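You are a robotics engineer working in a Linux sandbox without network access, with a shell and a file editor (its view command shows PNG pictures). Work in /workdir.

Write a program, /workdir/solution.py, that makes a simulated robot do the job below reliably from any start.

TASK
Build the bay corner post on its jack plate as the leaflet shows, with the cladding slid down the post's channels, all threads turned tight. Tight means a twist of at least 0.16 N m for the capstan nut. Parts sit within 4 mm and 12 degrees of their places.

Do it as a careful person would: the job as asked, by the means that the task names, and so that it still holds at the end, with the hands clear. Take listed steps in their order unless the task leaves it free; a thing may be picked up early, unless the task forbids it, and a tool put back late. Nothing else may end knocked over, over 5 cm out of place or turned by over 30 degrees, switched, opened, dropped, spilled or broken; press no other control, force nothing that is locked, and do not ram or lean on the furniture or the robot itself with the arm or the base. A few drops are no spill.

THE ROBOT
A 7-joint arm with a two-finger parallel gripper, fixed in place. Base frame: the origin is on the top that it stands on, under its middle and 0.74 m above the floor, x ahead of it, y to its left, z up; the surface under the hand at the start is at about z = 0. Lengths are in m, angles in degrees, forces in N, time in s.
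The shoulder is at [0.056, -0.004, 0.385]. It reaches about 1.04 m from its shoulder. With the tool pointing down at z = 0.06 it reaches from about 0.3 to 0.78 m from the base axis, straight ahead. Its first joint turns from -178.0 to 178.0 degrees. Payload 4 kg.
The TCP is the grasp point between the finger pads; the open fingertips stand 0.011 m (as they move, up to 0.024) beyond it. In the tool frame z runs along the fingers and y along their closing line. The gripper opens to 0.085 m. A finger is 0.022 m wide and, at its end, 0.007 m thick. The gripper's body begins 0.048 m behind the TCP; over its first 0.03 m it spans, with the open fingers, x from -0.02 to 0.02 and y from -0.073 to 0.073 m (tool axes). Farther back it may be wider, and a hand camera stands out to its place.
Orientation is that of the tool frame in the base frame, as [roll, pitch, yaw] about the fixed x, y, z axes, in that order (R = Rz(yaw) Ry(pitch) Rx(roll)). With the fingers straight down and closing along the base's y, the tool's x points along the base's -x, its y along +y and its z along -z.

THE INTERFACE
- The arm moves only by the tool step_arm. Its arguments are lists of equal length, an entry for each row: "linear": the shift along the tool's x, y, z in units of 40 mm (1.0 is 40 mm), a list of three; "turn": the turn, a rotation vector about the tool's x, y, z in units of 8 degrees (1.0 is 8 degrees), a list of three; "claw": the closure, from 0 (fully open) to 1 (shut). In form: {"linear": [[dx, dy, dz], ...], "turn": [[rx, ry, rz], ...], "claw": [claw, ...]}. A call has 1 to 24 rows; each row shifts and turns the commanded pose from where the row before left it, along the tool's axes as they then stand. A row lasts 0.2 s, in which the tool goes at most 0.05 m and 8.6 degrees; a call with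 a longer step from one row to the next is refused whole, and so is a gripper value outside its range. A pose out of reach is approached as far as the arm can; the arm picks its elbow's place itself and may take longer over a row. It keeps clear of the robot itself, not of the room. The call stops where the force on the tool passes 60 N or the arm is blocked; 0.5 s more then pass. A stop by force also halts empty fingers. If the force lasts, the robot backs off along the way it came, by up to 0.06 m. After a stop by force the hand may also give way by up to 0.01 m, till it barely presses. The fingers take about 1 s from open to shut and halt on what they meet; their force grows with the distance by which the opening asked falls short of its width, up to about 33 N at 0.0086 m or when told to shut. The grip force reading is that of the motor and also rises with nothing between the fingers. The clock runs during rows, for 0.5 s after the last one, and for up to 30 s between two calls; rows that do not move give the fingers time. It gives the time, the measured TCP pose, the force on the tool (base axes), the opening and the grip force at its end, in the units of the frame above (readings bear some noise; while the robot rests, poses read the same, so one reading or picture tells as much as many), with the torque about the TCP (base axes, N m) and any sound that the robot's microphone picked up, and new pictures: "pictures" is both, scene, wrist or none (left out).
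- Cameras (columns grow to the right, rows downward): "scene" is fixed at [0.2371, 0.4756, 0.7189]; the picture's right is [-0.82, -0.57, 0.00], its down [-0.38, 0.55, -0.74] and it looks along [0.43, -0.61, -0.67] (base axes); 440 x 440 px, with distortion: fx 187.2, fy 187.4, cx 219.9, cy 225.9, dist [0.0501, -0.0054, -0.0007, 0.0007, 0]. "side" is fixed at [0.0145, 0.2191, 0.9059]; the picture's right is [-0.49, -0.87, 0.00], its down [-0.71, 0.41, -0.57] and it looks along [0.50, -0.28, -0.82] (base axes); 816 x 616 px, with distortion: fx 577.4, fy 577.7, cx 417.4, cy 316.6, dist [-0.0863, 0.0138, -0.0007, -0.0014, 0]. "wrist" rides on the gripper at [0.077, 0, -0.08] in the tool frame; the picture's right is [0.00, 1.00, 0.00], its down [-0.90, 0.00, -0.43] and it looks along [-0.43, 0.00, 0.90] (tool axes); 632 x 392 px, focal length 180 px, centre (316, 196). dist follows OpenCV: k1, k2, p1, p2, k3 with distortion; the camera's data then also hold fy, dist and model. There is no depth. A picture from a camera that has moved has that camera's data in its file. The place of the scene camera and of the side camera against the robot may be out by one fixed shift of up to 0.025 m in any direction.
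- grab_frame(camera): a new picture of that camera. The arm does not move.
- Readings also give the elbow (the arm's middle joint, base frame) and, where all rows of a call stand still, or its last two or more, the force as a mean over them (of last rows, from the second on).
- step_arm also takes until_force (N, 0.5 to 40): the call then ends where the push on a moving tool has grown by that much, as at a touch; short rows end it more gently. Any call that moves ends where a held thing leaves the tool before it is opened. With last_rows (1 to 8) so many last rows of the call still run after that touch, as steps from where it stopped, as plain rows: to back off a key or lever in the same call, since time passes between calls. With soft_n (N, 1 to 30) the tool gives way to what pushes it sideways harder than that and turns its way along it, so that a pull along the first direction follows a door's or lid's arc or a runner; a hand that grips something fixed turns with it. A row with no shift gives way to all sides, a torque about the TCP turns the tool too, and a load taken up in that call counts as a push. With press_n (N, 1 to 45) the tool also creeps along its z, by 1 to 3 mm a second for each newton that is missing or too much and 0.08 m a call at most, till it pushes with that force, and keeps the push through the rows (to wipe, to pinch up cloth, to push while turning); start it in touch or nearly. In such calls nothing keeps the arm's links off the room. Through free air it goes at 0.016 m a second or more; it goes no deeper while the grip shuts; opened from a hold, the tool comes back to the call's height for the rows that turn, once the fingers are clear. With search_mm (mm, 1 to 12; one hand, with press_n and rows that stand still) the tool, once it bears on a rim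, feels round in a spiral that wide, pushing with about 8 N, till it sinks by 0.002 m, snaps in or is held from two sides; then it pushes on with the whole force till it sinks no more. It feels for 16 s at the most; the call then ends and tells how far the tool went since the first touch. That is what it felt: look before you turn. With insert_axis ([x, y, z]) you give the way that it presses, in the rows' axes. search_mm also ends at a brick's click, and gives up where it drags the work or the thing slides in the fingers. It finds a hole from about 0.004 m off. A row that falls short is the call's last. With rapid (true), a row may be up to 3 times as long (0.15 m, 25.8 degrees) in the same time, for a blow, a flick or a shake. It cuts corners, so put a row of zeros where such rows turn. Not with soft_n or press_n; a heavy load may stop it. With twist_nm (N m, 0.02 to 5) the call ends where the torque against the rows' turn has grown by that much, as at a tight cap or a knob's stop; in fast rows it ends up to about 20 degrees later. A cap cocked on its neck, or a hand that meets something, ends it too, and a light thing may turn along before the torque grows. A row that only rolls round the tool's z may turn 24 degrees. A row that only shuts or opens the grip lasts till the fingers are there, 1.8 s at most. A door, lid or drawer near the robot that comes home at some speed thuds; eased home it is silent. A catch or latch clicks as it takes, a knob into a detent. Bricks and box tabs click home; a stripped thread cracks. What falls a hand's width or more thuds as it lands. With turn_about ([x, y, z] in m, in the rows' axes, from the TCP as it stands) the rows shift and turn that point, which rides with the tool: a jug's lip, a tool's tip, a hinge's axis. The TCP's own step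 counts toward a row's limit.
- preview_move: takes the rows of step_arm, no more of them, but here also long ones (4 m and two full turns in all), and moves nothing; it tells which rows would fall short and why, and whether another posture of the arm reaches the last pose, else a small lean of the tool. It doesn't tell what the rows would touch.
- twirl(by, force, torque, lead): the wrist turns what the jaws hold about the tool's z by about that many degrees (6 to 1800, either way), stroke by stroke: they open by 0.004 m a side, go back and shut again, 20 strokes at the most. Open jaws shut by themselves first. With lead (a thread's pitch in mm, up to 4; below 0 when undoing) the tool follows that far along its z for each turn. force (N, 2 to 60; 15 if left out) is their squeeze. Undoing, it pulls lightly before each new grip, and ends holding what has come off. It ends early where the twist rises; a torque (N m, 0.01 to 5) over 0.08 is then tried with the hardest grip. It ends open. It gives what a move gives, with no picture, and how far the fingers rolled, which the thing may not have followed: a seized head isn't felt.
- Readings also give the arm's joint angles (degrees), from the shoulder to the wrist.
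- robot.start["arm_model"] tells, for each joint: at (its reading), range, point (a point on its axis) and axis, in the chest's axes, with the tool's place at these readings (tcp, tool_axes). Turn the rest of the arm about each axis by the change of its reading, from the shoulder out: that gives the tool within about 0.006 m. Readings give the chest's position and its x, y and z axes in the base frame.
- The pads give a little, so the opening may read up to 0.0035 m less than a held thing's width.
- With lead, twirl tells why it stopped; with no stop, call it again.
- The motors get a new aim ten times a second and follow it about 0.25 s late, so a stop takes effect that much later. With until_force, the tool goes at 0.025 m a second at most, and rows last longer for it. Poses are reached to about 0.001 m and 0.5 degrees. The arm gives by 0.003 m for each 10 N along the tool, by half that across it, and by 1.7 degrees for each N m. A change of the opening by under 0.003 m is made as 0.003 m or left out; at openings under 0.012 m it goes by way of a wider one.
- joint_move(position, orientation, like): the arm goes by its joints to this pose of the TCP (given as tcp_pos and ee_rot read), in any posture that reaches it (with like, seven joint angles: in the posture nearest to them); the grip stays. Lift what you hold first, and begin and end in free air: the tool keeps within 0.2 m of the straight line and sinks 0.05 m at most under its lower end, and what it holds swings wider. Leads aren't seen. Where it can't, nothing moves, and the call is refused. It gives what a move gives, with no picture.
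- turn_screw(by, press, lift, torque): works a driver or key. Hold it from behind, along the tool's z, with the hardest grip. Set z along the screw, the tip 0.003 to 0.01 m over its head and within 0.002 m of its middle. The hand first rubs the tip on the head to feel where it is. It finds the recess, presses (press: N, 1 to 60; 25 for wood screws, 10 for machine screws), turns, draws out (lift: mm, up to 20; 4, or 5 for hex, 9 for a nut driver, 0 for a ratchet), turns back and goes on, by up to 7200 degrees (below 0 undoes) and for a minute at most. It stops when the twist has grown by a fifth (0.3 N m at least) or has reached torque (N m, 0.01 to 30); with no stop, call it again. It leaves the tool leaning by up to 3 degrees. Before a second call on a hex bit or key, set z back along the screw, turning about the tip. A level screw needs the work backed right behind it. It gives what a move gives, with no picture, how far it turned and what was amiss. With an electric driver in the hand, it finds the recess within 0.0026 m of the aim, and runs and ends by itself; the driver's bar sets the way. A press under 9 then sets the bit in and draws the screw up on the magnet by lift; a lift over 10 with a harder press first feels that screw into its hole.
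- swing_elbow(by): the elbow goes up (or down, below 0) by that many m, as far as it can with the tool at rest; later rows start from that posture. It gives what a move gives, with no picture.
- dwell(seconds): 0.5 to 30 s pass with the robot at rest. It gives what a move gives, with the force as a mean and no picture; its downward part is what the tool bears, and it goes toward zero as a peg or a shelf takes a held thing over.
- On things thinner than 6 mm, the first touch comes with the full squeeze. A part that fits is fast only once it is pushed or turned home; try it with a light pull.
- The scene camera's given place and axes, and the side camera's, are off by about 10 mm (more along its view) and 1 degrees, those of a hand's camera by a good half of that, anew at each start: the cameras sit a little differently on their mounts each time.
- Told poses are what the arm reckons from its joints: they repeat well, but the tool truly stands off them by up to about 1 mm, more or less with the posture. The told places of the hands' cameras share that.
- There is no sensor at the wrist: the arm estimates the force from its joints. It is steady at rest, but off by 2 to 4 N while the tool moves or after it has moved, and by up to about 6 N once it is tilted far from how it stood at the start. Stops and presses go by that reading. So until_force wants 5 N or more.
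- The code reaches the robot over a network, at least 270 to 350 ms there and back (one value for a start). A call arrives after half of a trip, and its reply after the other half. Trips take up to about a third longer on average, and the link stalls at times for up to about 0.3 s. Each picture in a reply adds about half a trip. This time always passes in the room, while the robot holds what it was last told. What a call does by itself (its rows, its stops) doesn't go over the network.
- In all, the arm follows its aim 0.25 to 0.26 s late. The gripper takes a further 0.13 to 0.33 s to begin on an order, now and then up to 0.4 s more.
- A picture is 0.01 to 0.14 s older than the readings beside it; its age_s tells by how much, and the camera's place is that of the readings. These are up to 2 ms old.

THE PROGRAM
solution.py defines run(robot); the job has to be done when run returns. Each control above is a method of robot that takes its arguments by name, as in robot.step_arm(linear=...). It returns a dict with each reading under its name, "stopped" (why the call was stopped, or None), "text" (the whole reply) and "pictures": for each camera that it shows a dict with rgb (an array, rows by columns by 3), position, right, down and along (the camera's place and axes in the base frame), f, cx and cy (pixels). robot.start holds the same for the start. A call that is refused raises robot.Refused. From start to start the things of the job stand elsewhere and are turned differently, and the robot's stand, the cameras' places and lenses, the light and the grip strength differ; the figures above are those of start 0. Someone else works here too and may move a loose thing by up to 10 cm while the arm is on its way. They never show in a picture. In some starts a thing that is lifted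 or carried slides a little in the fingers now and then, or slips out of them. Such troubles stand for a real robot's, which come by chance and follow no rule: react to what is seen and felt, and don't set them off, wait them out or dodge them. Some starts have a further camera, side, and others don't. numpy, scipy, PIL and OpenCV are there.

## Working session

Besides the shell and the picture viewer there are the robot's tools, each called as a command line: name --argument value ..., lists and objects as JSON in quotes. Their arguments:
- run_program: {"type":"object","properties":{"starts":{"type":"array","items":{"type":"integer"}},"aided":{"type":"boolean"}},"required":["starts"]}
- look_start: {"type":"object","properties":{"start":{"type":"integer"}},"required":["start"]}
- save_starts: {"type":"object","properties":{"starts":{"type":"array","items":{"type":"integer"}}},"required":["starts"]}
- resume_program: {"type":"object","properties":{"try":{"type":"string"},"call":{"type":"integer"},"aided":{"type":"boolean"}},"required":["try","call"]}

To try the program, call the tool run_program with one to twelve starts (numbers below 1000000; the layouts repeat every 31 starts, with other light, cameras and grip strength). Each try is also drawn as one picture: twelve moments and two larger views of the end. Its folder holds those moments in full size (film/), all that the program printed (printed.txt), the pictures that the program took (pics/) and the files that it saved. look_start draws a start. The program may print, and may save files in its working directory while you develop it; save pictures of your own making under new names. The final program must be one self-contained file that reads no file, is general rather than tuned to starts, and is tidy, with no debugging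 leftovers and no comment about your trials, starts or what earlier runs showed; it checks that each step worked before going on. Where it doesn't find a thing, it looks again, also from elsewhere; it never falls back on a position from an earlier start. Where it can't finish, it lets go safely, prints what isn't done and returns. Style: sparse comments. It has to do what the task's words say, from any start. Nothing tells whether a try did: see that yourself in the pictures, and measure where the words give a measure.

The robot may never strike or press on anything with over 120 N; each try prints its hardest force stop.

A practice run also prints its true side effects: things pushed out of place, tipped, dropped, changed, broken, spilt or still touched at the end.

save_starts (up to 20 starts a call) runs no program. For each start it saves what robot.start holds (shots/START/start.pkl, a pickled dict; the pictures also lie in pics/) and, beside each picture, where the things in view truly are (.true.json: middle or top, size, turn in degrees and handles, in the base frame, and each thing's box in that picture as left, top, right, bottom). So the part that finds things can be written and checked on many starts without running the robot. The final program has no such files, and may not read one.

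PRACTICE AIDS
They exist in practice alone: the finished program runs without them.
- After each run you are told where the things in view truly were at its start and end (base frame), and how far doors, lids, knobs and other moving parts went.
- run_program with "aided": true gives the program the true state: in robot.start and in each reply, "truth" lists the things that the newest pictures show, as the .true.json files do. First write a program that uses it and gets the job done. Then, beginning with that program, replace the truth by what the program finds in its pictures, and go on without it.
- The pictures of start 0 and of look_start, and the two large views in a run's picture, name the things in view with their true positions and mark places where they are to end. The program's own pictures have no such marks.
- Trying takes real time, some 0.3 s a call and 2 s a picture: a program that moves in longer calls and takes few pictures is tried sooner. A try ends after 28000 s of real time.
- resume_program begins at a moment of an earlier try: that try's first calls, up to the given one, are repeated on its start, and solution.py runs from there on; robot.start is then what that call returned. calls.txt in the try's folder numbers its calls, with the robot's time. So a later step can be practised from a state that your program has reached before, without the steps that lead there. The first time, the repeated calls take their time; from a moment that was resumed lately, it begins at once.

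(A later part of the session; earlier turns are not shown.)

```bash
cd /workdir; cat src/a_*.py src/b_*.py src/c_*.py
```

```text
"""Builds the bay corner post on its jack plate: nut, washer, foot, post, cover, adaptors, head.

Everything is located with the wrist camera, by fitting edge models of the parts to its pictures.
Poses are 4x4 matrices in metres; angles are in degrees.
"""
import itertools
from collections import namedtuple
from contextlib import suppress
from functools import lru_cache

import cv2
import numpy as np
from scipy.ndimage import gaussian_filter
from scipy.spatial import ConvexHull
from scipy.spatial.transform import Rotation

MM = 0.001
UP = np.array([0.0, 0.0, 1.0])
FLIP = np.diag([1.0, -1.0, -1.0])
MAST = np.array([-0.06, 0.16])


class Trouble(Exception):
    pass


class Blocked(Trouble):
    """A move could not be made; another grasp or way may do."""


class Lost(Trouble):
    """A part is not where it was thought to be."""

    def __init__(self, part, why):
        super().__init__(f"the {part.kind} {why}")
        self.part = part


# ---------------------------------------------------------------- geometry

def rot(degrees):
    return cv2.Rodrigues(np.radians(np.asarray(degrees, float)))[0]


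def rotvec(R):
    return np.degrees(Rotation.from_matrix(R).as_rotvec())


def rot_z(degrees):
    return rot([0, 0, degrees])


def frame(p=(0, 0, 0), R=np.eye(3)):
    T = np.eye(4)
    T[:3, :3], T[:3, 3] = R, p
    return T


def inv(T):
    return frame(-T[:3, :3].T @ T[:3, 3], T[:3, :3].T)


def apply(T, points):
    return np.asarray(points) @ T[:3, :3].T + T[:3, 3]


def shifted(T, by):
    return frame(by) @ T


def raised(T, by):
    return shifted(T, UP * by)


def backed(T, by):
    return T @ frame([0, 0, -by])


def spun(T, degrees):
    return T @ frame(R=rot_z(degrees))


def swung(T, point, degrees):
    """T turned about a point by a rotation vector."""
    return frame(point, rot(degrees)) @ frame(-np.asarray(point)) @ T


def nudge(x):
    """A small motion from three shifts in mm and three turns in degrees."""
    return frame(np.asarray(x[:3]) * MM, rot(x[3:6]))


def norm(v):
    return np.linalg.norm(v, axis=-1)


def wrap(degrees, period=360.0):
    return (degrees + period / 2) % period - period / 2


def polar(r, degrees, z=0.0):
    return np.array([r * np.cos(np.radians(degrees)), r * np.sin(np.radians(degrees)), z])


def bearing(v):
    return np.degrees(np.arctan2(v[1], v[0]))


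def tilt(T):
    return np.degrees(np.arccos(np.clip(T[2, 2], -1, 1)))


def apart(A, B):
    return norm(A[:3, 3] - B[:3, 3]), norm(rotvec(A[:3, :3].T @ B[:3, :3]))


def between(A, B, step, turn=8.0):
    """Poses on the straight way from A to B, without A."""
    shift, spin = B[:3, 3] - A[:3, 3], rotvec(A[:3, :3].T @ B[:3, :3])
    n = int(max(1, np.ceil(norm(shift) / step), np.ceil(norm(spin) / turn)))
    return [frame(A[:3, 3] + s * shift, A[:3, :3] @ rot(s * spin)) for s in np.arange(1, n + 1) / n]


def hand_pose(p, heading, lean=0.0):
    """Fingers down, the camera's side towards heading, the fingers leaning that way."""
    return frame(p, rot_z(heading) @ rot([0, -lean, 0]) @ FLIP)


def rect(x0, x1, y0, y1):
    return np.array([[x0, y0], [x1, y0], [x1, y1], [x0, y1]], float)


def square(half):
    return rect(-half, half, -half, half)


def disc(r, n=16):
    return np.array([polar(r, a)[:2] for a in np.arange(n) * 360 / n])


def at_z(poly, z):
    return np.c_[poly, np.full(len(poly), float(z))]


def turned(poly, degrees):
    return np.asarray(poly, float) @ rot_z(degrees)[:2, :2].T


# ---------------------------------------------------------------- shapes

class Shape:
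    """Edges to look for, and convex solids that hide and block. Built in mm, kept in m."""

    def __init__(self, spacing=1.5):
        self.spacing = spacing
        self.points, self.tangents = np.zeros((0, 3)), np.zeros((0, 3))
        self.solids, self.corners, self.skin, self.core = [], np.zeros((0, 3)), np.zeros((0, 3)), np.zeros((0, 3))

    def add(self, points, tangents):
        self.points = np.r_[self.points, points * MM]
        self.tangents = np.r_[self.tangents, np.broadcast_to(tangents, points.shape)]

    def line(self, a, b, sparse=1.0):
        a, b = np.array(a, float), np.array(b, float)
        length = norm(b - a) - 1.6
        if length > 0:
            n = max(1, round(length / self.spacing / sparse))
            way = (b - a) / norm(b - a)
            self.add(a + np.outer(0.8 + (np.arange(n) + 0.5) / n * length, way), way)

    def path(self, poly, z):
        corners = at_z(poly, z)
        for a, b in zip(corners, corners[1:]):
            self.line(a, b)

    def loop(self, poly, z):
        self.path(np.r_[poly, poly[:1]], z)

    def circle(self, r, z, centre=(0, 0)):
        rim = disc(1, max(12, int(2 * np.pi * r / self.spacing)))
        self.add(at_z(rim * r + centre, z), at_z(turned(rim, 90), 0))

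    def uprights(self, poly, z0, z1):
        for x, y in poly:
            self.line([x, y, z0], [x, y, z1], sparse=2.5)

    def solid(self, poly, z0, z1, top=None):
        self.hull(np.r_[at_z(poly, z0), at_z(poly if top is None else top, z1)])

    def hull(self, corners):
        corners = np.asarray(corners) * MM
        hull = ConvexHull(corners)
        self.solids.append(np.unique(hull.equations.round(7), axis=0))
        self.corners = np.r_[self.corners, corners]
        self.core = np.r_[self.core, 0.7 * corners + 0.3 * corners.mean(0)]
        self.middle = (self.corners.min(0) + self.corners.max(0)) / 2
        self.radius = norm(self.corners - self.middle).max()
        sides = {tuple(sorted(pair)) for face in hull.simplices for pair in itertools.combinations(face, 2)}
        skin = np.concatenate([np.linspace(corners[i], corners[j], 2 + int(norm(corners[i] - corners[j]) / 0.012))
                               for i, j in sides])
        self.skin = np.r_[self.skin, skin[np.unique(np.round(skin / 0.004), axis=0, return_index=True)[1]]]

    def distance(self, points):
        """A lower bound of each point's distance from the solids; negative inside."""
        return np.min([(points @ s[:, :3].T + s[:, 3]).max(1) for s in self.solids], axis=0)

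    def hides(self, points, eye, grow=-0.0001):
        hidden = np.zeros(len(points), bool)
        for s in self.solids:
            a = points @ s[:, :3].T + s[:, 3] - grow
            b = s[:, :3] @ eye + s[:, 3] - grow
            t = a / np.where(np.abs(a - b) < 1e-12, 1e-12, a - b)
            enter = np.where(a > 0, np.where(b > 0, 2, t), 0).max(1)
            leave = np.where((a <= 0) & (b > 0), t, 1).min(1)
            hidden |= enter < leave
        return hidden


def plate_shape():
    s = Shape(2.0)
    s.loop(square(49.8), 7.7)
    s.solid(square(50), 0, 7.7)
    for side in range(0, 360, 90):
        s.circle(4, 8, turned([39, 39], side))
        s.path(turned([[52, -35.5], [67.5, -35.5], [67.5, 35.5], [52, 35.5]], side), 7)
        s.solid(turned(rect(50.5, 67.5, -35.5, 35.5), side), 0, 7)
    s.solid(disc(7, 8), 8, 59)
    return s


def nut_shape():
    s = Shape()
    for r, z in ((22, 16.2), (22, 1.5), (9.7, 18), (7.8, 16.2)):
        s.circle(r, z)
    s.solid(disc(22, 24), 1.5, 16.2)
    return s


def washer_shape():
    s = Shape()
    for r, z in ((18, 7.3), (18, 0.7), (8.5, 7.7)):
        s.circle(r, z)
    s.solid(disc(18, 24), 0.7, 7.3)
    return s


def foot_shape():
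    s = Shape()
    for half, z in ((40, 0), (40, 5), (16.5, 25), (13.5, 30)):
        s.loop(square(half), z)
    s.solid(square(40), 0, 5)
    s.solid(square(16.5), 5, 25)
    s.solid(square(16.5), 25, 30, square(13.5))
    return s


def head_shape(flange=(18, 23)):
    s = Shape()
    for z in flange:
        s.loop(square(40), z)
    s.loop(square(13.5), 0)
    s.circle(16.8, 39.7)
    s.solid(square(13.5), 0, 5, square(16.5))
    s.solid(square(16.5), 5, 18)
    s.solid(square(40), 18, 23)
    s.solid(disc(16.8), 23, 39.7)
    return s


def post_shape():
    s = Shape()
    half = [[20, 9], [24.5, 9], [24.5, 5], [27, 5], [27, 12], [20, 12], [20, 20]]
    face = np.r_[np.multiply(half[::-1], [1, -1]), half]
    s.loop(square(17), 110)
    s.solid(square(20), 0, 110)
    for side in range(0, 360, 90):
        s.path(turned(face, side), 110)
        s.path(turned(face, side), 0)
        s.uprights(turned([[27, 12], [27, -12], [27, 5], [27, -5], [20, 20]], side), 0, 110)
        for sign in (1, -1):
            s.solid(turned(rect(20, 27, 9 * sign, 12 * sign), side), 0, 110)
            s.solid(turned(rect(24.5, 27, 5 * sign, 9 * sign), side), 0, 110)
    return s


def add_rib(s, side):
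    """The T-rib of a cladding part, tapered at both ends; the frame is the post's."""
    tip = turned([[27.5, 2], [23, 2], [23, 5], [21.5, 5], [21.5, -5], [23, -5], [23, -2], [27.5, -2]], side)
    s.path(tip, 110)
    s.path(tip, 0)
    s.uprights(turned([[20.6, 8.4], [20.6, -8.4]], side), 6, 104)
    end, full = turned(rect(21.5, 23, -5, 5), side), turned(rect(20.6, 23.9, -8.4, 8.4), side)
    s.hull(np.r_[at_z(end, 0), at_z(full, 6), at_z(full, 104), at_z(end, 110)])
    s.solid(turned(rect(23, 27.5, -2, 2), side), 0, 110)


def adaptor_shape():
    s = Shape()
    half = [[27.5, 2], [27.5, 27], [43, 27], [43, 23.5], [37.5, 23.5]]
    for z in (0, 110):
        s.path(np.r_[half, np.multiply(half[::-1], [1, -1])], z)
        for y0, y1 in ((-23.3, -9.7), (-6.9, 6.9), (9.7, 23.3)):
            s.loop(rect(30.2, 34.8, y0, y1), z)
    s.uprights(rect(27.5, 43, -27, 27), 0, 110)
    s.solid(rect(27.5, 37.5, -27, 27), 0, 110)
    s.solid(rect(37.5, 43, 23.5, 27), 0, 110)
    s.solid(rect(37.5, 43, -27, -23.5), 0, 110)
    add_rib(s, 0)
    return s


def cover_shape():
    s = Shape()
    for side, mirror in ((0, np.eye(2)), (90, np.eye(2)[::-1])):
        for z in (0, 110):
            s.path([[27.5, 27.5], [27.5, 2]] @ mirror, z)
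            s.path([[27.5, -2], [27.5, -27], [37.5, -27], [37.5, 27.5]] @ mirror, z)
            s.loop(rect(30, 35, -24.2, 0) @ mirror, z)
            s.loop(rect(30, 35, 2.5, 26.5) @ mirror, z)
        s.uprights([[27.5, -27], [37.5, -27]] @ mirror, 0, 110)
        s.solid(rect(27.5, 37.5, -27, 27.5) @ mirror, 0, 110)
        add_rib(s, side)
    s.solid(np.r_[[[0, 0]], disc(10)[:5]] + 27.5, 0, 110)
    return s


def leaflet_shape():
    s = Shape(6.0)
    face = [[-210, 0, 4], [210, 0, 4], [210, 150, 264], [-210, 150, 264]]
    for a, b in zip(face, face[1:] + face[:1]):
        s.line(a, b)
    s.hull(face + [[x, y, 0] for x in (-210, 210) for y in (0, 193)])
    return s


def finger_reach(gap):
    """How far the fingertips stand beyond the TCP at this opening."""
    return 0.011 + np.sqrt(0.0571**2 - (gap / 2 - 0.005) ** 2) - np.sqrt(0.0571**2 - 0.0375**2)


@lru_cache(None)
def hand_shape(gap_mm, with_camera=True):
    s = Shape()
    y = min(gap_mm, 85) / 2
    tip = finger_reach(2 * y * MM) / MM
    for sign in (1, -1):
        s.solid(rect(-11, 11, sign * y, sign * (y + 9)), tip - 38, tip, rect(-11, 11, sign * y, sign * (y + 7)))
        s.solid(rect(-20, 20, sign * 5, sign * max(y + 33, 62)), -100, tip - 36,
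                rect(-20, 20, sign * (y + 1), sign * (y + 33)))
    s.solid(rect(-20, 20, -45, 45), -90, -48)
    s.solid(disc(44, 10), -200, -82)
    s.solid(rect(-60, -35, -20, 20), -132, -82)
    if with_camera:
        s.solid(rect(40, 102, -18, 18), -128, -80)
        s.solid(rect(30, 80, -48, 48), -185, -132)
    return s


def stand_shape():
    s = Shape()
    s.solid(rect(-100, 123, -131, 218), 0, 105)
    s.solid(disc(85, 12) + [56, -4], 105, 470)
    s.solid(disc(58, 12) + MAST / MM, 105, 130)
    s.solid(disc(44, 12) + MAST / MM, 130, 900)
    return s


SHAPES = {"stand": stand_shape(), "leaflet": leaflet_shape(), "plate": plate_shape(), "nut": nut_shape(),
          "washer": washer_shape(), "foot": foot_shape(), "post": post_shape(), "cover": cover_shape(),
          "adaptor": adaptor_shape(), "head": head_shape()}
PERIOD = {"plate": 90, "nut": 0, "washer": 0, "foot": 90, "post": 90, "cover": 360, "adaptor": 360, "head": 90,
          "leaflet": 360}


class Thing:
    def __init__(self, kind, pose=None):
        self.kind, self.pose = kind, pose
        self.shape = SHAPES[kind]
        self.dimmest_lying = -np.inf

    @property
    def middle(self):
        return apply(self.pose, self.shape.middle)

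    @property
    def corners(self):
        return apply(self.pose, self.shape.corners)

    def distance(self, shape, pose):
        T = inv(self.pose) @ pose
        rough = norm(apply(T, shape.middle) - self.shape.middle) - shape.radius - self.shape.radius
        if rough > 0.05:
            return rough
        return min(self.shape.distance(apply(T, shape.skin)).min(),
                   shape.distance(apply(inv(T), self.shape.skin)).min())

    def hides(self, points, eye, grow=-0.0001):
        return self.shape.hides(apply(inv(self.pose), points), apply(inv(self.pose), eye), grow)


# ---------------------------------------------------------------- arm

class Kinematics:
    UPPER, FORE, HAND = 0.4208, 0.3143, 0.3095

    def __init__(self, start):
        model = start["arm_model"]
        chest = frame(start["chest position"], np.array(start["chest axes"]).T)
        self.at, self.range = np.array(model["at"], float), np.array(model["range"], float)
        self.points = apply(chest, model["point"])
        self.axes = np.array(model["axis"]) @ chest[:3, :3].T
        self.axes /= norm(self.axes)[:, None]
        self.tool = chest @ frame(model["tcp"], rot(rotvec(np.array(model["tool_axes"]).T)))
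        self.shoulder = np.r_[self.points[0, :2], self.points[1, 2]]

    def forward(self, q):
        """The tool's pose, and a point on each joint's axis."""
        T, points = np.eye(4), []
        for p, axis, turn in zip(self.points, self.axes, q - self.at):
            points.append(apply(T, p))
            R = rot(axis * turn)
            T = T @ frame(p - R @ p, R)
        return T @ self.tool, np.array(points)

    def solve(self, T, spare=5.0):
        """Joint angles for a tool pose, with the elbow as high as the joints' ranges allow; or None."""
        d = T[:3, 3] - self.HAND * T[:3, 2] - self.shoulder
        a, b, c = self.UPPER, self.FORE, norm(d)
        if not 0.2 < c < a + b - 0.008:
            return None
        lift = np.degrees(np.arccos(d[2] / c) - np.arccos((a * a + c * c - b * b) / (2 * a * c)))
        bend = 180 - np.degrees(np.arccos((a * a + b * b - c * c) / (2 * a * b)))
        for swivel in (0, 8, -8, 16, -16, 24, -24):
            upper = rot(d / c * swivel) @ rot_z(bearing(d)) @ rot([0, lift, 0])
            wrist = (upper @ rot([0, bend, 0])).T @ T[:3, :3] @ rot_z(180)
            q = np.r_[self.angles(upper, bearing(d)), bend, self.angles(wrist, 0)] * [1, 1, -1, 1, -1, 1, -1]
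            if 2 * abs(q[4]) + abs(q[6]) > 270:
                q[4:] = wrap(q[4] + 180), -q[5], wrap(q[6] + 180)
            limbs = np.linspace(upper[:, 2] * a, [np.zeros(3), d], 10) + self.shoulder
            if (np.all((q > self.range[:, 0] + spare) & (q < self.range[:, 1] - spare))
                    and np.all(norm(limbs[..., :2] - MAST) > [0.1, 0.135])):
                return q
        return None

    @staticmethod
    def angles(R, near):
        """R as turns about z, y and z, the first within a quarter turn of near."""
        first = near + (wrap(bearing(R[:, 2]) - near, 180) if norm(R[:2, 2]) > 0.02 else 0)
        rest = rot_z(-first) @ R
        return first, np.degrees(np.arctan2(rest[0, 2], rest[2, 2])), np.degrees(np.arctan2(rest[1, 0], rest[1, 1]))


class Arm:
    def __init__(self, robot):
        self.robot, self.kin = robot, Kinematics(robot.start)
        self.claw = 0.0
        self.read(robot.start)

    def read(self, reply, aim=None):
        self.reply, self.stopped = reply, reply["stopped"]
        self.pose = frame(reply["tcp_pos"], Rotation.from_euler("xyz", reply["ee_rot"], degrees=True).as_matrix())
        self.joints, self.gap = np.array(reply["joint angles"], float), reply["finger_gap"]
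        self.force = np.array(reply["wrist_force"])
        on_aim = aim is not None and not self.stopped and np.all(np.less(apart(aim, self.pose), (0.003, 1.5)))
        self.aim = aim if on_aim else self.pose

    def follow(self, poses, **options):
        """One row for each pose, till the arm is stopped."""
        for i in range(0, len(poses), 24):
            chain = [self.aim] + poses[i:i + 24]
            steps = [inv(a) @ b for a, b in zip(chain, chain[1:])]
            self.read(self.robot.step_arm(linear=[(s[:3, 3] / 0.04).tolist() for s in steps],
                                          turn=[(rotvec(s[:3, :3]) / 8).tolist() for s in steps],
                                          claw=[self.claw] * len(steps), **options), chain[-1])
            if self.stopped:
                return

    def through(self, poses, step=0.03, **options):
        self.follow([P for A, B in zip([self.aim, *poses], poses) for P in between(A, B, step)], **options)

    def settle(self, T, point=(0, 0, 0)):
        """Trims the aim until this point of the tool truly stands where T puts it."""
        for _ in range(5):
            miss, spin = apply(T, point) - apply(self.pose, point), rotvec(T[:3, :3] @ self.pose[:3, :3].T)
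            if norm(miss[:2]) < 0.0005 and norm(spin) < 0.6:
                return
            aim = swung(self.aim, apply(self.aim, point), spin * (norm(spin) > 0.4))
            self.through([shifted(aim, miss * [0.7, 0.7, 0])])

    def swing(self, T, q):
        """Goes to T by the joints, into the posture q; False if the robot refuses."""
        angles = Rotation.from_matrix(T[:3, :3]).as_euler("xyz", degrees=True).tolist()
        try:
            self.read(self.robot.joint_move(position=T[:3, 3].tolist(), orientation=angles, like=q.tolist()), T)
        except self.robot.Refused:
            return False
        return True

    def open_to(self, gap):
        self.claw = float(np.clip(1 - gap / 0.085, 0, 1))
        self.follow([self.aim])
```

```bash
cd /workdir; cat src/d_*.py src/e_*.py
```

```text
# ---------------------------------------------------------------- camera

NOMINAL_MOUNT = frame([0.0768, 0.0, -0.0805], rot([0, -25.49, 0]) @ rot_z(90))


def sample(image, uv, how=cv2.INTER_LINEAR):
    uv = uv.astype(np.float32)
    return cv2.remap(image, uv[..., 0], uv[..., 1], how)


def gradients(image):
    return [cv2.Scharr(image, -1, dx, 1 - dx, scale=1 / 32) for dx in (1, 0)]


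def edge_field(gx, gy, grain):
    """Cosine and sine of twice the gradient's direction, fading where it is weak."""
    xx, yy, xy = (np.einsum("ijk,ijk->ij", a, b) for a, b in ((gx, gx), (gy, gy), (gx, gy)))
    return np.dstack([xx - yy, 2 * xy]) / (xx + yy + (3 * grain + 1.5) ** 2)[..., None]


class View:
    """A wrist picture with the tool's pose and what the hand hides in it."""

    def __init__(self, picture, gap):
        self.packed = cv2.GaussianBlur(picture["rgb"].astype(np.uint16) * 256, (0, 0), 0.6)
        self.f, self.centre = picture["f"], np.array([picture["cx"], picture["cy"]]) - 0.5
        self.size = np.array(self.packed.shape[1::-1])
        axes = np.array([picture[k] for k in ("right", "down", "along")]).T
        self.tool = frame(picture["position"], rot(rotvec(axes))) @ inv(NOMINAL_MOUNT)
        self.hand = hand_shape(round(gap / MM), False)
        self.grain = max(0.5, float(np.median(norm(self.slopes()[0][:self.size[1] // 2]))))
        self.mask = None, None

    def colours(self, uv):
        return np.float32(sample(self.packed, uv)) / 256

    @lru_cache(5)
    def slopes(self):
        return gradients(np.float32(self.packed) / 256)

    @lru_cache(5)
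    def field(self):
        return edge_field(*self.slopes(), self.grain)

    def uncovered(self, camera, blocker):
        """1 where the picture doesn't show this shape or thing, from a camera with this pose in the same frame."""
        uv = np.dstack(np.meshgrid(*(np.arange(3.5, n, 8) for n in self.size)))
        rays = np.dstack([(uv - self.centre) / self.f, np.ones(uv.shape[:2])]).reshape(-1, 3)
        hidden = blocker.hides(apply(camera, rays), camera[:3, 3], 0.004).reshape(uv.shape[:2])
        return cv2.resize(np.float32(~hidden), tuple(self.size.tolist()))

    def clear(self, mount, uv):
        """1 where the picture shows the room, 0 on the hand and at the border."""
        if self.mask[0] is not mount:
            self.mask = mount, np.pad(np.uint8(255 * self.uncovered(mount, self.hand))[3:-3, 3:-3], 3)
        return np.float32(sample(self.mask[1], uv)) / 255

    def pixels(self, points):
        return self.centre + self.f * points[..., :2] / np.maximum(points[..., 2:], 1e-3)

    def edges(self, uv, normal, reach):
        """Along each normal: the offset of the likeliest edge, its weight and its signed contrast."""
        offsets = np.arange(-reach - 0.5, reach + 0.51, 0.25)
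        at = uv[:, None] + normal[:, None] * offsets[:, None]
        slope = sum(sample(g, at, cv2.INTER_CUBIC) * n[:, None, None] for g, n in zip(self.slopes(), normal.T))
        g = norm(slope)
        inner = g[:, 2:-2]
        peaks = (inner >= g[:, 1:-3]) & (inner > g[:, 3:-1])
        merit = peaks * np.sqrt(inner) * np.exp(-0.7 * (offsets[2:-2] / reach) ** 2)
        rows, k = np.arange(len(uv)), merit.argmax(1) + 2
        low, top, high = g[rows, k - 2], g[rows, k], g[rows, k + 2]
        offset = offsets[k] + np.clip(0.25 * (high - low) / np.maximum(2 * top - low - high, 1e-6), -0.25, 0.25)
        weight = (merit.max(1) > 0) * top**2 / (top**2 + (4 * self.grain + 2) ** 2)
        contrast = slope[rows, k].sum(1) / (self.colours(at[rows, k][None])[0].sum(1) + 10)
        return offset, weight, np.clip(3 * contrast, -1, 1)


class Sight:
    """The edge points of a shape that one view can see."""

    def __init__(self, view, camera, shape, pose, others=()):
        self.view, self.shape = view, shape
        T = inv(camera) @ pose
        uv = view.pixels(apply(T, shape.points))
        along = view.pixels(apply(T, shape.points + shape.tangents * MM)) - uv
        keep = np.nonzero(np.all((uv > 4) & (uv < view.size - 5), axis=1) & (apply(T, shape.points)[:, 2] > 0.02)
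                          & (norm(along) > 0.2 * view.f * MM / norm(apply(T, shape.middle))))[0]
        blockers = [(shape, pose, -0.0001), (view.hand, view.tool, 0.0015)]
        for blocker, where, grow in blockers + [(t.shape, t.pose, -0.0001) for t in others]:
            if len(keep):
                local = inv(where)
                keep = keep[~blocker.hides(apply(local @ pose, shape.points[keep]), apply(local, camera[:3, 3]), grow)]
        self.points, self.tangents = shape.points[keep], shape.tangents[keep]

    def __len__(self):
        return len(self.points)

    def project(self, T):
        uv = self.view.pixels(apply(T, self.points))
        along = self.view.pixels(apply(T, self.points + self.tangents * MM)) - uv
        return uv, along[:, ::-1] * [-1, 1] / (norm(along)[:, None] + 1e-9)

    def match(self, T, reach):
        uv, self.normal = self.project(T)
        offset, self.weight, self.contrast = self.view.edges(uv, self.normal, reach)
        self.found = uv + self.normal * offset[:, None]

    def misses(self, T, bleed):
        """Pixels from the found edges; bright faces bleed a little over their outline."""
        return ((self.view.pixels(apply(T, self.points)) - self.found) * self.normal).sum(1) - bleed * self.contrast


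def adjust(sights, place, sigma, reaches):
    """Robust least squares on edges. place(x) gives the shape's pose in each camera; x has the prior 0 +- sigma."""
    sigma = np.r_[sigma, 0.2]
    x = np.zeros(len(sigma))

    def misses(x):
        return np.concatenate([s.misses(T, x[-1] - 0.1) for s, T in zip(sights, place(x))])

    for reach in reaches:
        for s, T in zip(sights, place(x)):
            s.match(T, reach)
        weight = np.concatenate([s.weight for s in sights])
        r = misses(x)
        J = np.array([(misses(x + 0.01 * e) - r) / 0.01 for e in np.eye(len(x))]).T
        dx = np.zeros(len(x))
        for _ in range(5):
            w = weight / (1 + ((r + J @ dx) / (0.3 * reach)) ** 2) ** 2 / 0.5**2
            H = J.T @ (J * w[:, None]) + np.diag(sigma**-2.0)
            dx = -np.linalg.solve(H, J.T @ (w * r) + x / sigma**2)
        x = x + dx
    return x, np.mean(weight * np.exp(-(misses(x) / 0.6) ** 2))


class Eye:
    def __init__(self):
        self.mount = NOMINAL_MOUNT

    def camera(self, view):
        return view.tool @ self.mount

    def sights(self, shape, pose, views, others):
        sights = [Sight(v, self.camera(v), shape, pose, others) for v in views]
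        return [s for s in sights if len(s) >= 12]

    def fit(self, shape, pose, views, sigma, others=(), reaches=(3, 2, 1.5, 1.2, 1.2), pivot=None):
        """The pose that suits the views best, and the share of its edges that were found. sigma is in base axes."""
        sights = self.sights(shape, pose, views, others)
        if not sights:
            return pose, 0.0
        pivot = frame(apply(pose, shape.middle) if pivot is None else pivot)
        cameras = [inv(self.camera(s.view)) for s in sights]

        def moved(x):
            return pivot @ nudge(x) @ inv(pivot) @ pose

        x, quality = adjust(sights, lambda x: [c @ moved(x) for c in cameras], sigma, reaches)
        return moved(x), quality

    def search(self, shape, poses, views, span, step, others=(), axes=((1, 0, 0), (0, 1, 0))):
        """Tries each pose on a grid of shifts; gives the best placing and its score."""
        ticks = np.arange(-round(span / step), round(span / step) + 1) * step
        shifts = np.array(list(itertools.product(ticks, ticks))) @ np.array(axes, float)
        best = (poses[0], -1.0)
        for pose in poses:
            total, count = np.zeros(len(shifts)), 0
            for s in self.sights(shape, pose, views, others):
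                T = inv(self.camera(s.view))
                every = slice(None, None, 1 + len(s) // 160)
                normal = s.project(T @ pose)[1][every]
                points = apply(T @ pose, s.points[every]).astype(np.float32)
                field = sample(s.view.field(), s.view.pixels(points + np.float32(shifts @ T[:3, :3].T)[:, None]))
                total += field[..., 0] @ (normal[:, 0] ** 2 - normal[:, 1] ** 2) + field[..., 1] @ (2 * normal.prod(1))
                count += len(normal)
            if count and total.max() / (count + 20) > best[1]:
                best = (shifted(pose, shifts[total.argmax()]), total.max() / (count + 20))
        return best

    def calibrate(self, plate, views, span):
        """Finds how the camera sits on the hand, from views of the plate at several headings; False if it can't."""
        heights = np.linspace(-0.5, 0.5, 9) * span
        fits, guesses = [], [raised(spun(plate.pose, turn), height) for turn in (-3, 0, 3) for height in heights]
        for view in views:
            pose, _ = self.search(plate.shape, guesses, [view], span, 0.002)
            fits.append(self.fit(plate.shape, pose, [view], [5, 5, 8, 1, 1, 3], reaches=(4, 3, 2, 1.5, 1.2)))
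        least = max([0.3] + [0.65 * quality for _, quality in fits])
        seen = [(v, inv(self.camera(v)) @ pose) for v, (pose, quality) in zip(views, fits) if quality > least]
        if len(seen) < 5:
            return False

        # The unknowns: the mount (6), the plate's place and turn (3), and the arm's own error in each view (6).
        def place(x):
            pose, mount = plate.pose @ nudge([x[6], x[7], 0, 0, 0, x[8]]), self.mount @ nudge(x)
            return [inv(v.tool @ nudge(x[9 + 6 * i:]) @ mount) @ pose for i, (v, _) in enumerate(seen)]

        def corners(poses):
            return np.ravel([v.pixels(apply(T, plate.shape.corners[:8])) for (v, _), T in zip(seen, poses)])

        sigma = np.r_[8, 8, 12, 1, 1, 1, 20, 20, 5, np.tile([0.2, 0.2, 0.3, 0.03, 0.03, 0.03], len(seen))]
        x = np.zeros(len(sigma))
        for _ in range(3):
            r = corners(place(x)) - corners([T for _, T in seen])
            J = np.array([(corners(place(x + 0.01 * e)) - corners(place(x))) / 0.01 for e in np.eye(len(x))]).T
            x -= np.linalg.solve(J.T @ J / 0.3**2 + np.diag(sigma**-2.0), J.T @ r / 0.3**2 + x / sigma**2)
        mount = self.mount @ nudge(x)
        sights = [Sight(v, v.tool @ mount, plate.shape, v.tool @ mount @ T) for v, T in seen]
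        x[9:] = 0
        dx, quality = adjust(sights, lambda d: place(x + d[:-1]), sigma, (2, 1.5, 1.2, 1.2))
        x += dx[:-1]
        if quality > 0.45:
            self.mount = self.mount @ nudge(x)
            plate.pose = plate.pose @ nudge([x[6], x[7], 0, 0, 0, x[8]])
        return quality > 0.45


# ---------------------------------------------------------------- finding things

PROFILES = ("post", "cover", "adaptor")
# How far a part may tip when it falls over, and towards which heading in its own frame.
FALLS = {"foot": [(137, 0), (180, 0)], "post": [(90, 0), (90, 45)], "cover": [(90, 0), (90, 225), (90, 45)],
         "adaptor": [(90, 0), (90, 90), (90, 180)], "head": [(34, 0)]}
# Logarithms of red over green, blue over green and brightness, against the bench's: lowest and highest.
COLOURS = {"foot": ((0.4, 3), (-1, 1), (-3, 3)), "head": ((-1, 0), (0.12, 2), (-3, 3)),
           "nut": ((0.1, 1), (-3, -0.1), (-3, 3)), "washer": ((-0.05, 0.2), (-0.03, 0.2), (-3, 0)),
           "cover": ((-0.05, 0.2), (-0.05, 0.2), (-3, -0.1)), "post": ((0.04, 0.28), (-0.16, 0.15), (-0.7, 3)),
           "adaptor": ((0.05, 0.28), (-0.16, 0.15), (-0.3, 3))}
# Heights of what a fallen part may have landed on: the bench or the plate, and other parts.
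LOW, HIGH = (0, 0.008), (0.018, 0.03, 0.045)
# How freely a pose is fitted: the spread of its six coordinates, and the reach in pixels of each round.
FLAT = [3, 3, 0.3, 0.05, 0.05, 4], (2.5, 2, 1.5, 1.2, 1.2)
UPRIGHT = [2, 2, 2, 2, 2, 2], (2.5, 2, 1.5, 1.2, 1.2)
ASKEW = [4, 4, 4, 5, 5, 5], (5, 3, 2, 1.5, 1.2, 1.2)


def resting(shape, R):
    """A shape turned by R, with its middle over the origin and its lowest corner on the bench."""
    return frame([*-(R @ shape.middle)[:2], -(shape.corners @ R[2]).min()], R)


def rests(kind, lifts=()):
    """How a part stands; with lifts, also how it lies, on supports of these heights."""
    turns = [np.eye(3)] + [rot([0, tip, 0]) @ rot_z(-heading) for tip, heading in FALLS.get(kind, ()) if lifts]
    return [raised(resting(SHAPES[kind], R), lift) for lift in lifts or (0,) for R in turns]


def end_for_end(kind):
    """The half turn that exchanges a profile's ends and leaves it looking the same."""
    return swung(frame(), [0, 0, 0.055], polar(180, 45 if kind == "cover" else 0))


def same_way_up(part, pose):
    """Tells the ends of a newly found profile apart: one that topples lies with its top away from where it fell."""
    if part.pose is None or part.kind not in PROFILES or tilt(pose) < 45:
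        return pose
    axis = part.pose[:3, 2]
    towards = axis + axis[2] * (apply(pose, part.shape.middle) - part.middle) * [30, 30, 0]
    return pose if pose[:3, 2] @ towards > 0 else pose @ end_for_end(part.kind)


def head_way_up(eye, pose, views, others):
    """The head's flange looks the same from both sides; only its round knob and square spigot tell them apart."""
    ends, over = head_shape(flange=()), pose @ swung(frame(), [0, 0, 0.0205], [180, 0, 0])
    return max((pose, over), key=lambda P: eye.search(ends, [P], views, 0.002, 0.001, others)[1])


class Chart:
    """Edge directions on level planes over a patch of the bench, pooled over several views."""

    def __init__(self, eye, views, origin, half_x, half_y, cell=0.002):
        self.eye, self.views, self.origin, self.cell = eye, views, origin, cell
        xs, ys = (np.arange(-half, half, cell) for half in (half_x, half_y))
        self.cells = np.dstack([*np.meshgrid(xs, ys), np.zeros((len(ys), len(xs)))]).astype(np.float32)
        self.layers = {}

    def layer(self, z):
        if z not in self.layers:
            total, weights = 0, 0.3
            for view in self.views:
                T = (inv(self.eye.camera(view)) @ raised(self.origin, z)).astype(np.float32)
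                points = apply(T, self.cells)
                uv = view.pixels(points)
                weight = view.clear(self.eye.mount, uv) * np.minimum(1.5, 0.16 / (points**2).sum(2))
                total = total + edge_field(*gradients(view.colours(uv)), view.grain) * weight[..., None]
                weights = weights + weight[..., None]
            self.layers[z] = cv2.GaussianBlur((total / weights).astype(np.float32), (0, 0), 0.6)
        return self.layers[z]

    def score(self, shape, pose, top):
        points, tangents = apply(pose, shape.points[top]), shape.tangents[top] @ pose[:3, :3].T
        double = -(tangents[:, 0] + 1j * tangents[:, 1]) ** 2
        reach = int(shape.radius / self.cell) + 2
        column, row = (np.round(points[:, :2] / self.cell).astype(int) + reach).T
        levels = np.round(points[:, 2] / 0.004)
        score = 0
        for level in np.unique(levels):
            kernel, here = np.zeros((2 * reach + 1,) * 2, complex), levels == level
            np.add.at(kernel, (row[here], column[here]), double[here])
            for channel, part in zip(cv2.split(self.layer(level * 0.004)), (kernel.real, kernel.imag)):
                score = score + cv2.filter2D(channel, -1, part, borderType=cv2.BORDER_CONSTANT)
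        return score / len(points)

    def propose(self, kind, rest, count, taken=(), yaws=None):
        """The likeliest places for a part that rests in this way, away from the things in taken."""
        shape = SHAPES[kind]
        up = rest[2, :3]
        top = (np.abs(shape.tangents @ up) < 0.65) & ~shape.hides(shape.points + up * 0.0025, up * 9, 0.0005)
        period = PERIOD[kind] if tilt(rest) < 1 else 360
        poses = [frame(R=rot_z(yaw)) @ rest for yaw in yaws or range(0, max(period, 1), 5)]
        best, which = np.full(self.cells.shape[:2], -1.0), np.zeros(self.cells.shape[:2], int)
        for i, pose in enumerate(poses):
            score = self.score(shape, pose, top)
            which[score > best] = i
            best = np.maximum(best, score)
        for thing in taken:
            T = inv(thing.pose) @ raised(self.origin, apply(rest, shape.middle)[2])
            box, xy = apply(inv(T), thing.shape.corners)[:, :2], self.cells[..., :2]
            near = np.all((xy > box.min(0) - 0.005) & (xy < box.max(0) + 0.005), axis=2)
            best[near] = np.where(thing.shape.distance(apply(T, self.cells[near])) < 0.003, -1, best[near])
        for _ in range(count):
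            peak = np.unravel_index(best.argmax(), best.shape)
            yield best[peak], self.origin @ shifted(poses[which[peak]], self.cells[peak])
            best[norm(self.cells - self.cells[peak]) < 7 * self.cell] = -1


def tint(eye, thing, views, others):
    """A thing's colour against the bench's, as in COLOURS."""
    basis = np.array([[1, -1, 0], [0, -1, 1], [1 / 3] * 3]).T
    ring = np.array([polar(r, a) for r in (0.07, 0.1, 0.13) for a in range(0, 360, 15)]) + thing.middle * [1, 1, 0]

    def colours(view, points, blockers):
        camera = eye.camera(view)
        uv = view.pixels(apply(inv(camera), points))[None]
        keep = view.clear(eye.mount, uv)[0] > 0.9
        for blocker in blockers:
            keep &= ~blocker.hides(points, camera[:3, 3])
        return np.log(view.colours(uv)[0][keep] + 8) @ basis

    core = apply(thing.pose, thing.shape.core)
    pairs = [(colours(v, core, others), colours(v, ring, others + [thing])) for v in views]
    tints = [np.median(own, 0) - np.median(bench, 0) for own, bench in pairs if min(len(own), len(bench)) >= 5]
    return np.median(tints, axis=0) if tints else np.zeros(3)


def best_views(eye, thing, views, others, count=4):
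    """The views that show the thing largest and most completely."""
    def distance(view):
        return norm(eye.camera(view)[:3, 3] - thing.middle)

    def worth(view):
        return len(Sight(view, eye.camera(view), thing.shape, thing.pose, others)) / distance(view)

    return sorted(sorted(views, key=distance)[:2 * count], key=worth)[-count:]


def judge(eye, part, pose, views, others, freedom=FLAT, leeway=0.08):
    """Fits a part to the views. Gives how well its edges and its colour agree, up to 1, and the pose."""
    thing = Thing(part.kind, pose)
    views = best_views(eye, thing, views, others)
    thing.pose, quality = eye.fit(thing.shape, pose, views, freedom[0], others, freedom[1])
    score = eye.search(thing.shape, [thing.pose], views, 0, 1, others)[1]
    colour, (low, high) = tint(eye, thing, views, others), np.transpose(COLOURS[part.kind])
    if tilt(pose) > 60:
        # Lying, a part turns a broad face to the light.
        low[2], high[2] = max(low[2], part.dimmest_lying), high[2] + 0.7
    off = np.maximum(0, np.maximum(low - colour, colour - high)) / [1, 1, 4] / leeway
    return (quality + score) / 2 * np.exp(-off @ off) - 0.05 * (freedom is ASKEW), thing.pose


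def leanings(eye, shape, guess, views, others):
    """The likeliest poses near a guess, for a part that may lean on something."""
    def best(poses, count):
        heights = [(P, lift - apply(P, shape.corners)[:, 2].min()) for P in poses for lift in (0, 0.006, 0.012)]
        found = ranked(eye.search(shape, [raised(P, h)], views, 0.016, 0.002, others)[::-1] for P, h in heights)
        return [pose for _, pose in found[:count]]

    def tipped(pose, axis, angles):
        return [swung(pose, apply(pose, shape.middle), axis * angle) for angle in angles]

    lying, slopes = abs(guess[2, 2]) < 0.5, (0, -4, 4, -8, 8, -13, 13, -18, 18, -24, 24)
    axis = guess[:3, 2 if lying else 1]
    rolled = best(tipped(guess, axis, range(0, 360, 6) if lying else slopes), 3)
    return best([P for pose in rolled for P in tipped(pose, np.cross(UP, axis), slopes)], 3)


def stripes(eye, view, others):
    """How much edge, not of these things, runs in each of 60 directions about each block of 4 x 4 pixels."""
    field, free = view.field(), view.clear(eye.mount, np.dstack(np.meshgrid(*map(np.arange, view.size)))) > 0.7
    for thing in others:
        free &= view.uncovered(eye.camera(view), thing) > 0.7
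    way = np.round(np.degrees(np.arctan2(field[..., 1], field[..., 0])) / 6 + 30).astype(int) % 60
    counts = np.zeros((*((view.size[::-1] + 3) // 4), 60), np.float32)
    np.add.at(counts, (*(np.indices(way.shape) // 4), way), free * norm(field) ** 2)
    return np.sqrt(gaussian_filter(counts, (2.5, 2.5, 0.8), mode=("constant", "constant", "wrap")))


def rods(chart, others, count):
    """The likeliest middles and axes for a profile at any slant: its long edges all run one way."""
    spots = apply(chart.origin, chart.cells[::6, ::6].reshape(-1, 3))
    axes = np.array([polar(np.sqrt(1 - z * z), 137.508 * i, z) for i, z in enumerate(np.linspace(0, 1, 1500))])
    heights = 0.055 * axes[:, 2] + 0.025 * norm(axes[:, :2])
    scores = np.zeros((len(axes), len(spots)), np.float32)
    for view in chart.views:
        T, counts = inv(chart.eye.camera(view)), stripes(chart.eye, view, others)
        for axis, height, score in zip(axes, heights, scores):
            points, run = apply(T, spots + UP * height + np.outer([-0.03, 0.03], axis)[:, None]), T[:3, :3] @ axis
            run = run[:2] * points[..., 2:] - points[..., :2] * run[2]
            way = np.round(np.degrees(np.arctan2(run[..., 1], run[..., 0])) / 3).astype(int) % 60
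            column, row = np.moveaxis(np.clip(view.pixels(points), 0, view.size - 1).astype(int) // 4, -1, 0)
            score += counts[row, column, way].sum(0)
    for _ in range(count):
        i, k = np.unravel_index(scores.argmax(), scores.shape)
        yield spots[k] + UP * heights[i], axes[i]
        scores[np.ix_(np.abs(axes @ axes[i]) > 0.85, norm(spots - spots[k]) < 0.07)] = 0


def slants(kind, chart, others, count):
    """The likeliest poses for a profile that has one end on the bench and leans on something."""
    shape = SHAPES[kind]
    for middle, axis in rods(chart, others, count):
        slant = frame(middle, rot_z(bearing(axis)) @ rot([0, np.degrees(np.arccos(axis[2])), 0]))
        poses = [spun(slant, roll) @ frame(-shape.middle) for roll in range(0, PERIOD[kind], 6)]
        views = best_views(chart.eye, Thing(kind, poses[0]), chart.views, others)
        poses = [raised(P, lift - apply(P, shape.corners)[:, 2].min()) for P in poses for lift in LOW]
        yield chart.eye.search(shape, poses, views, 0.042, 0.003, others)[0]


def ranked(pairs):
    return sorted(pairs, key=lambda pair: -pair[0])
```

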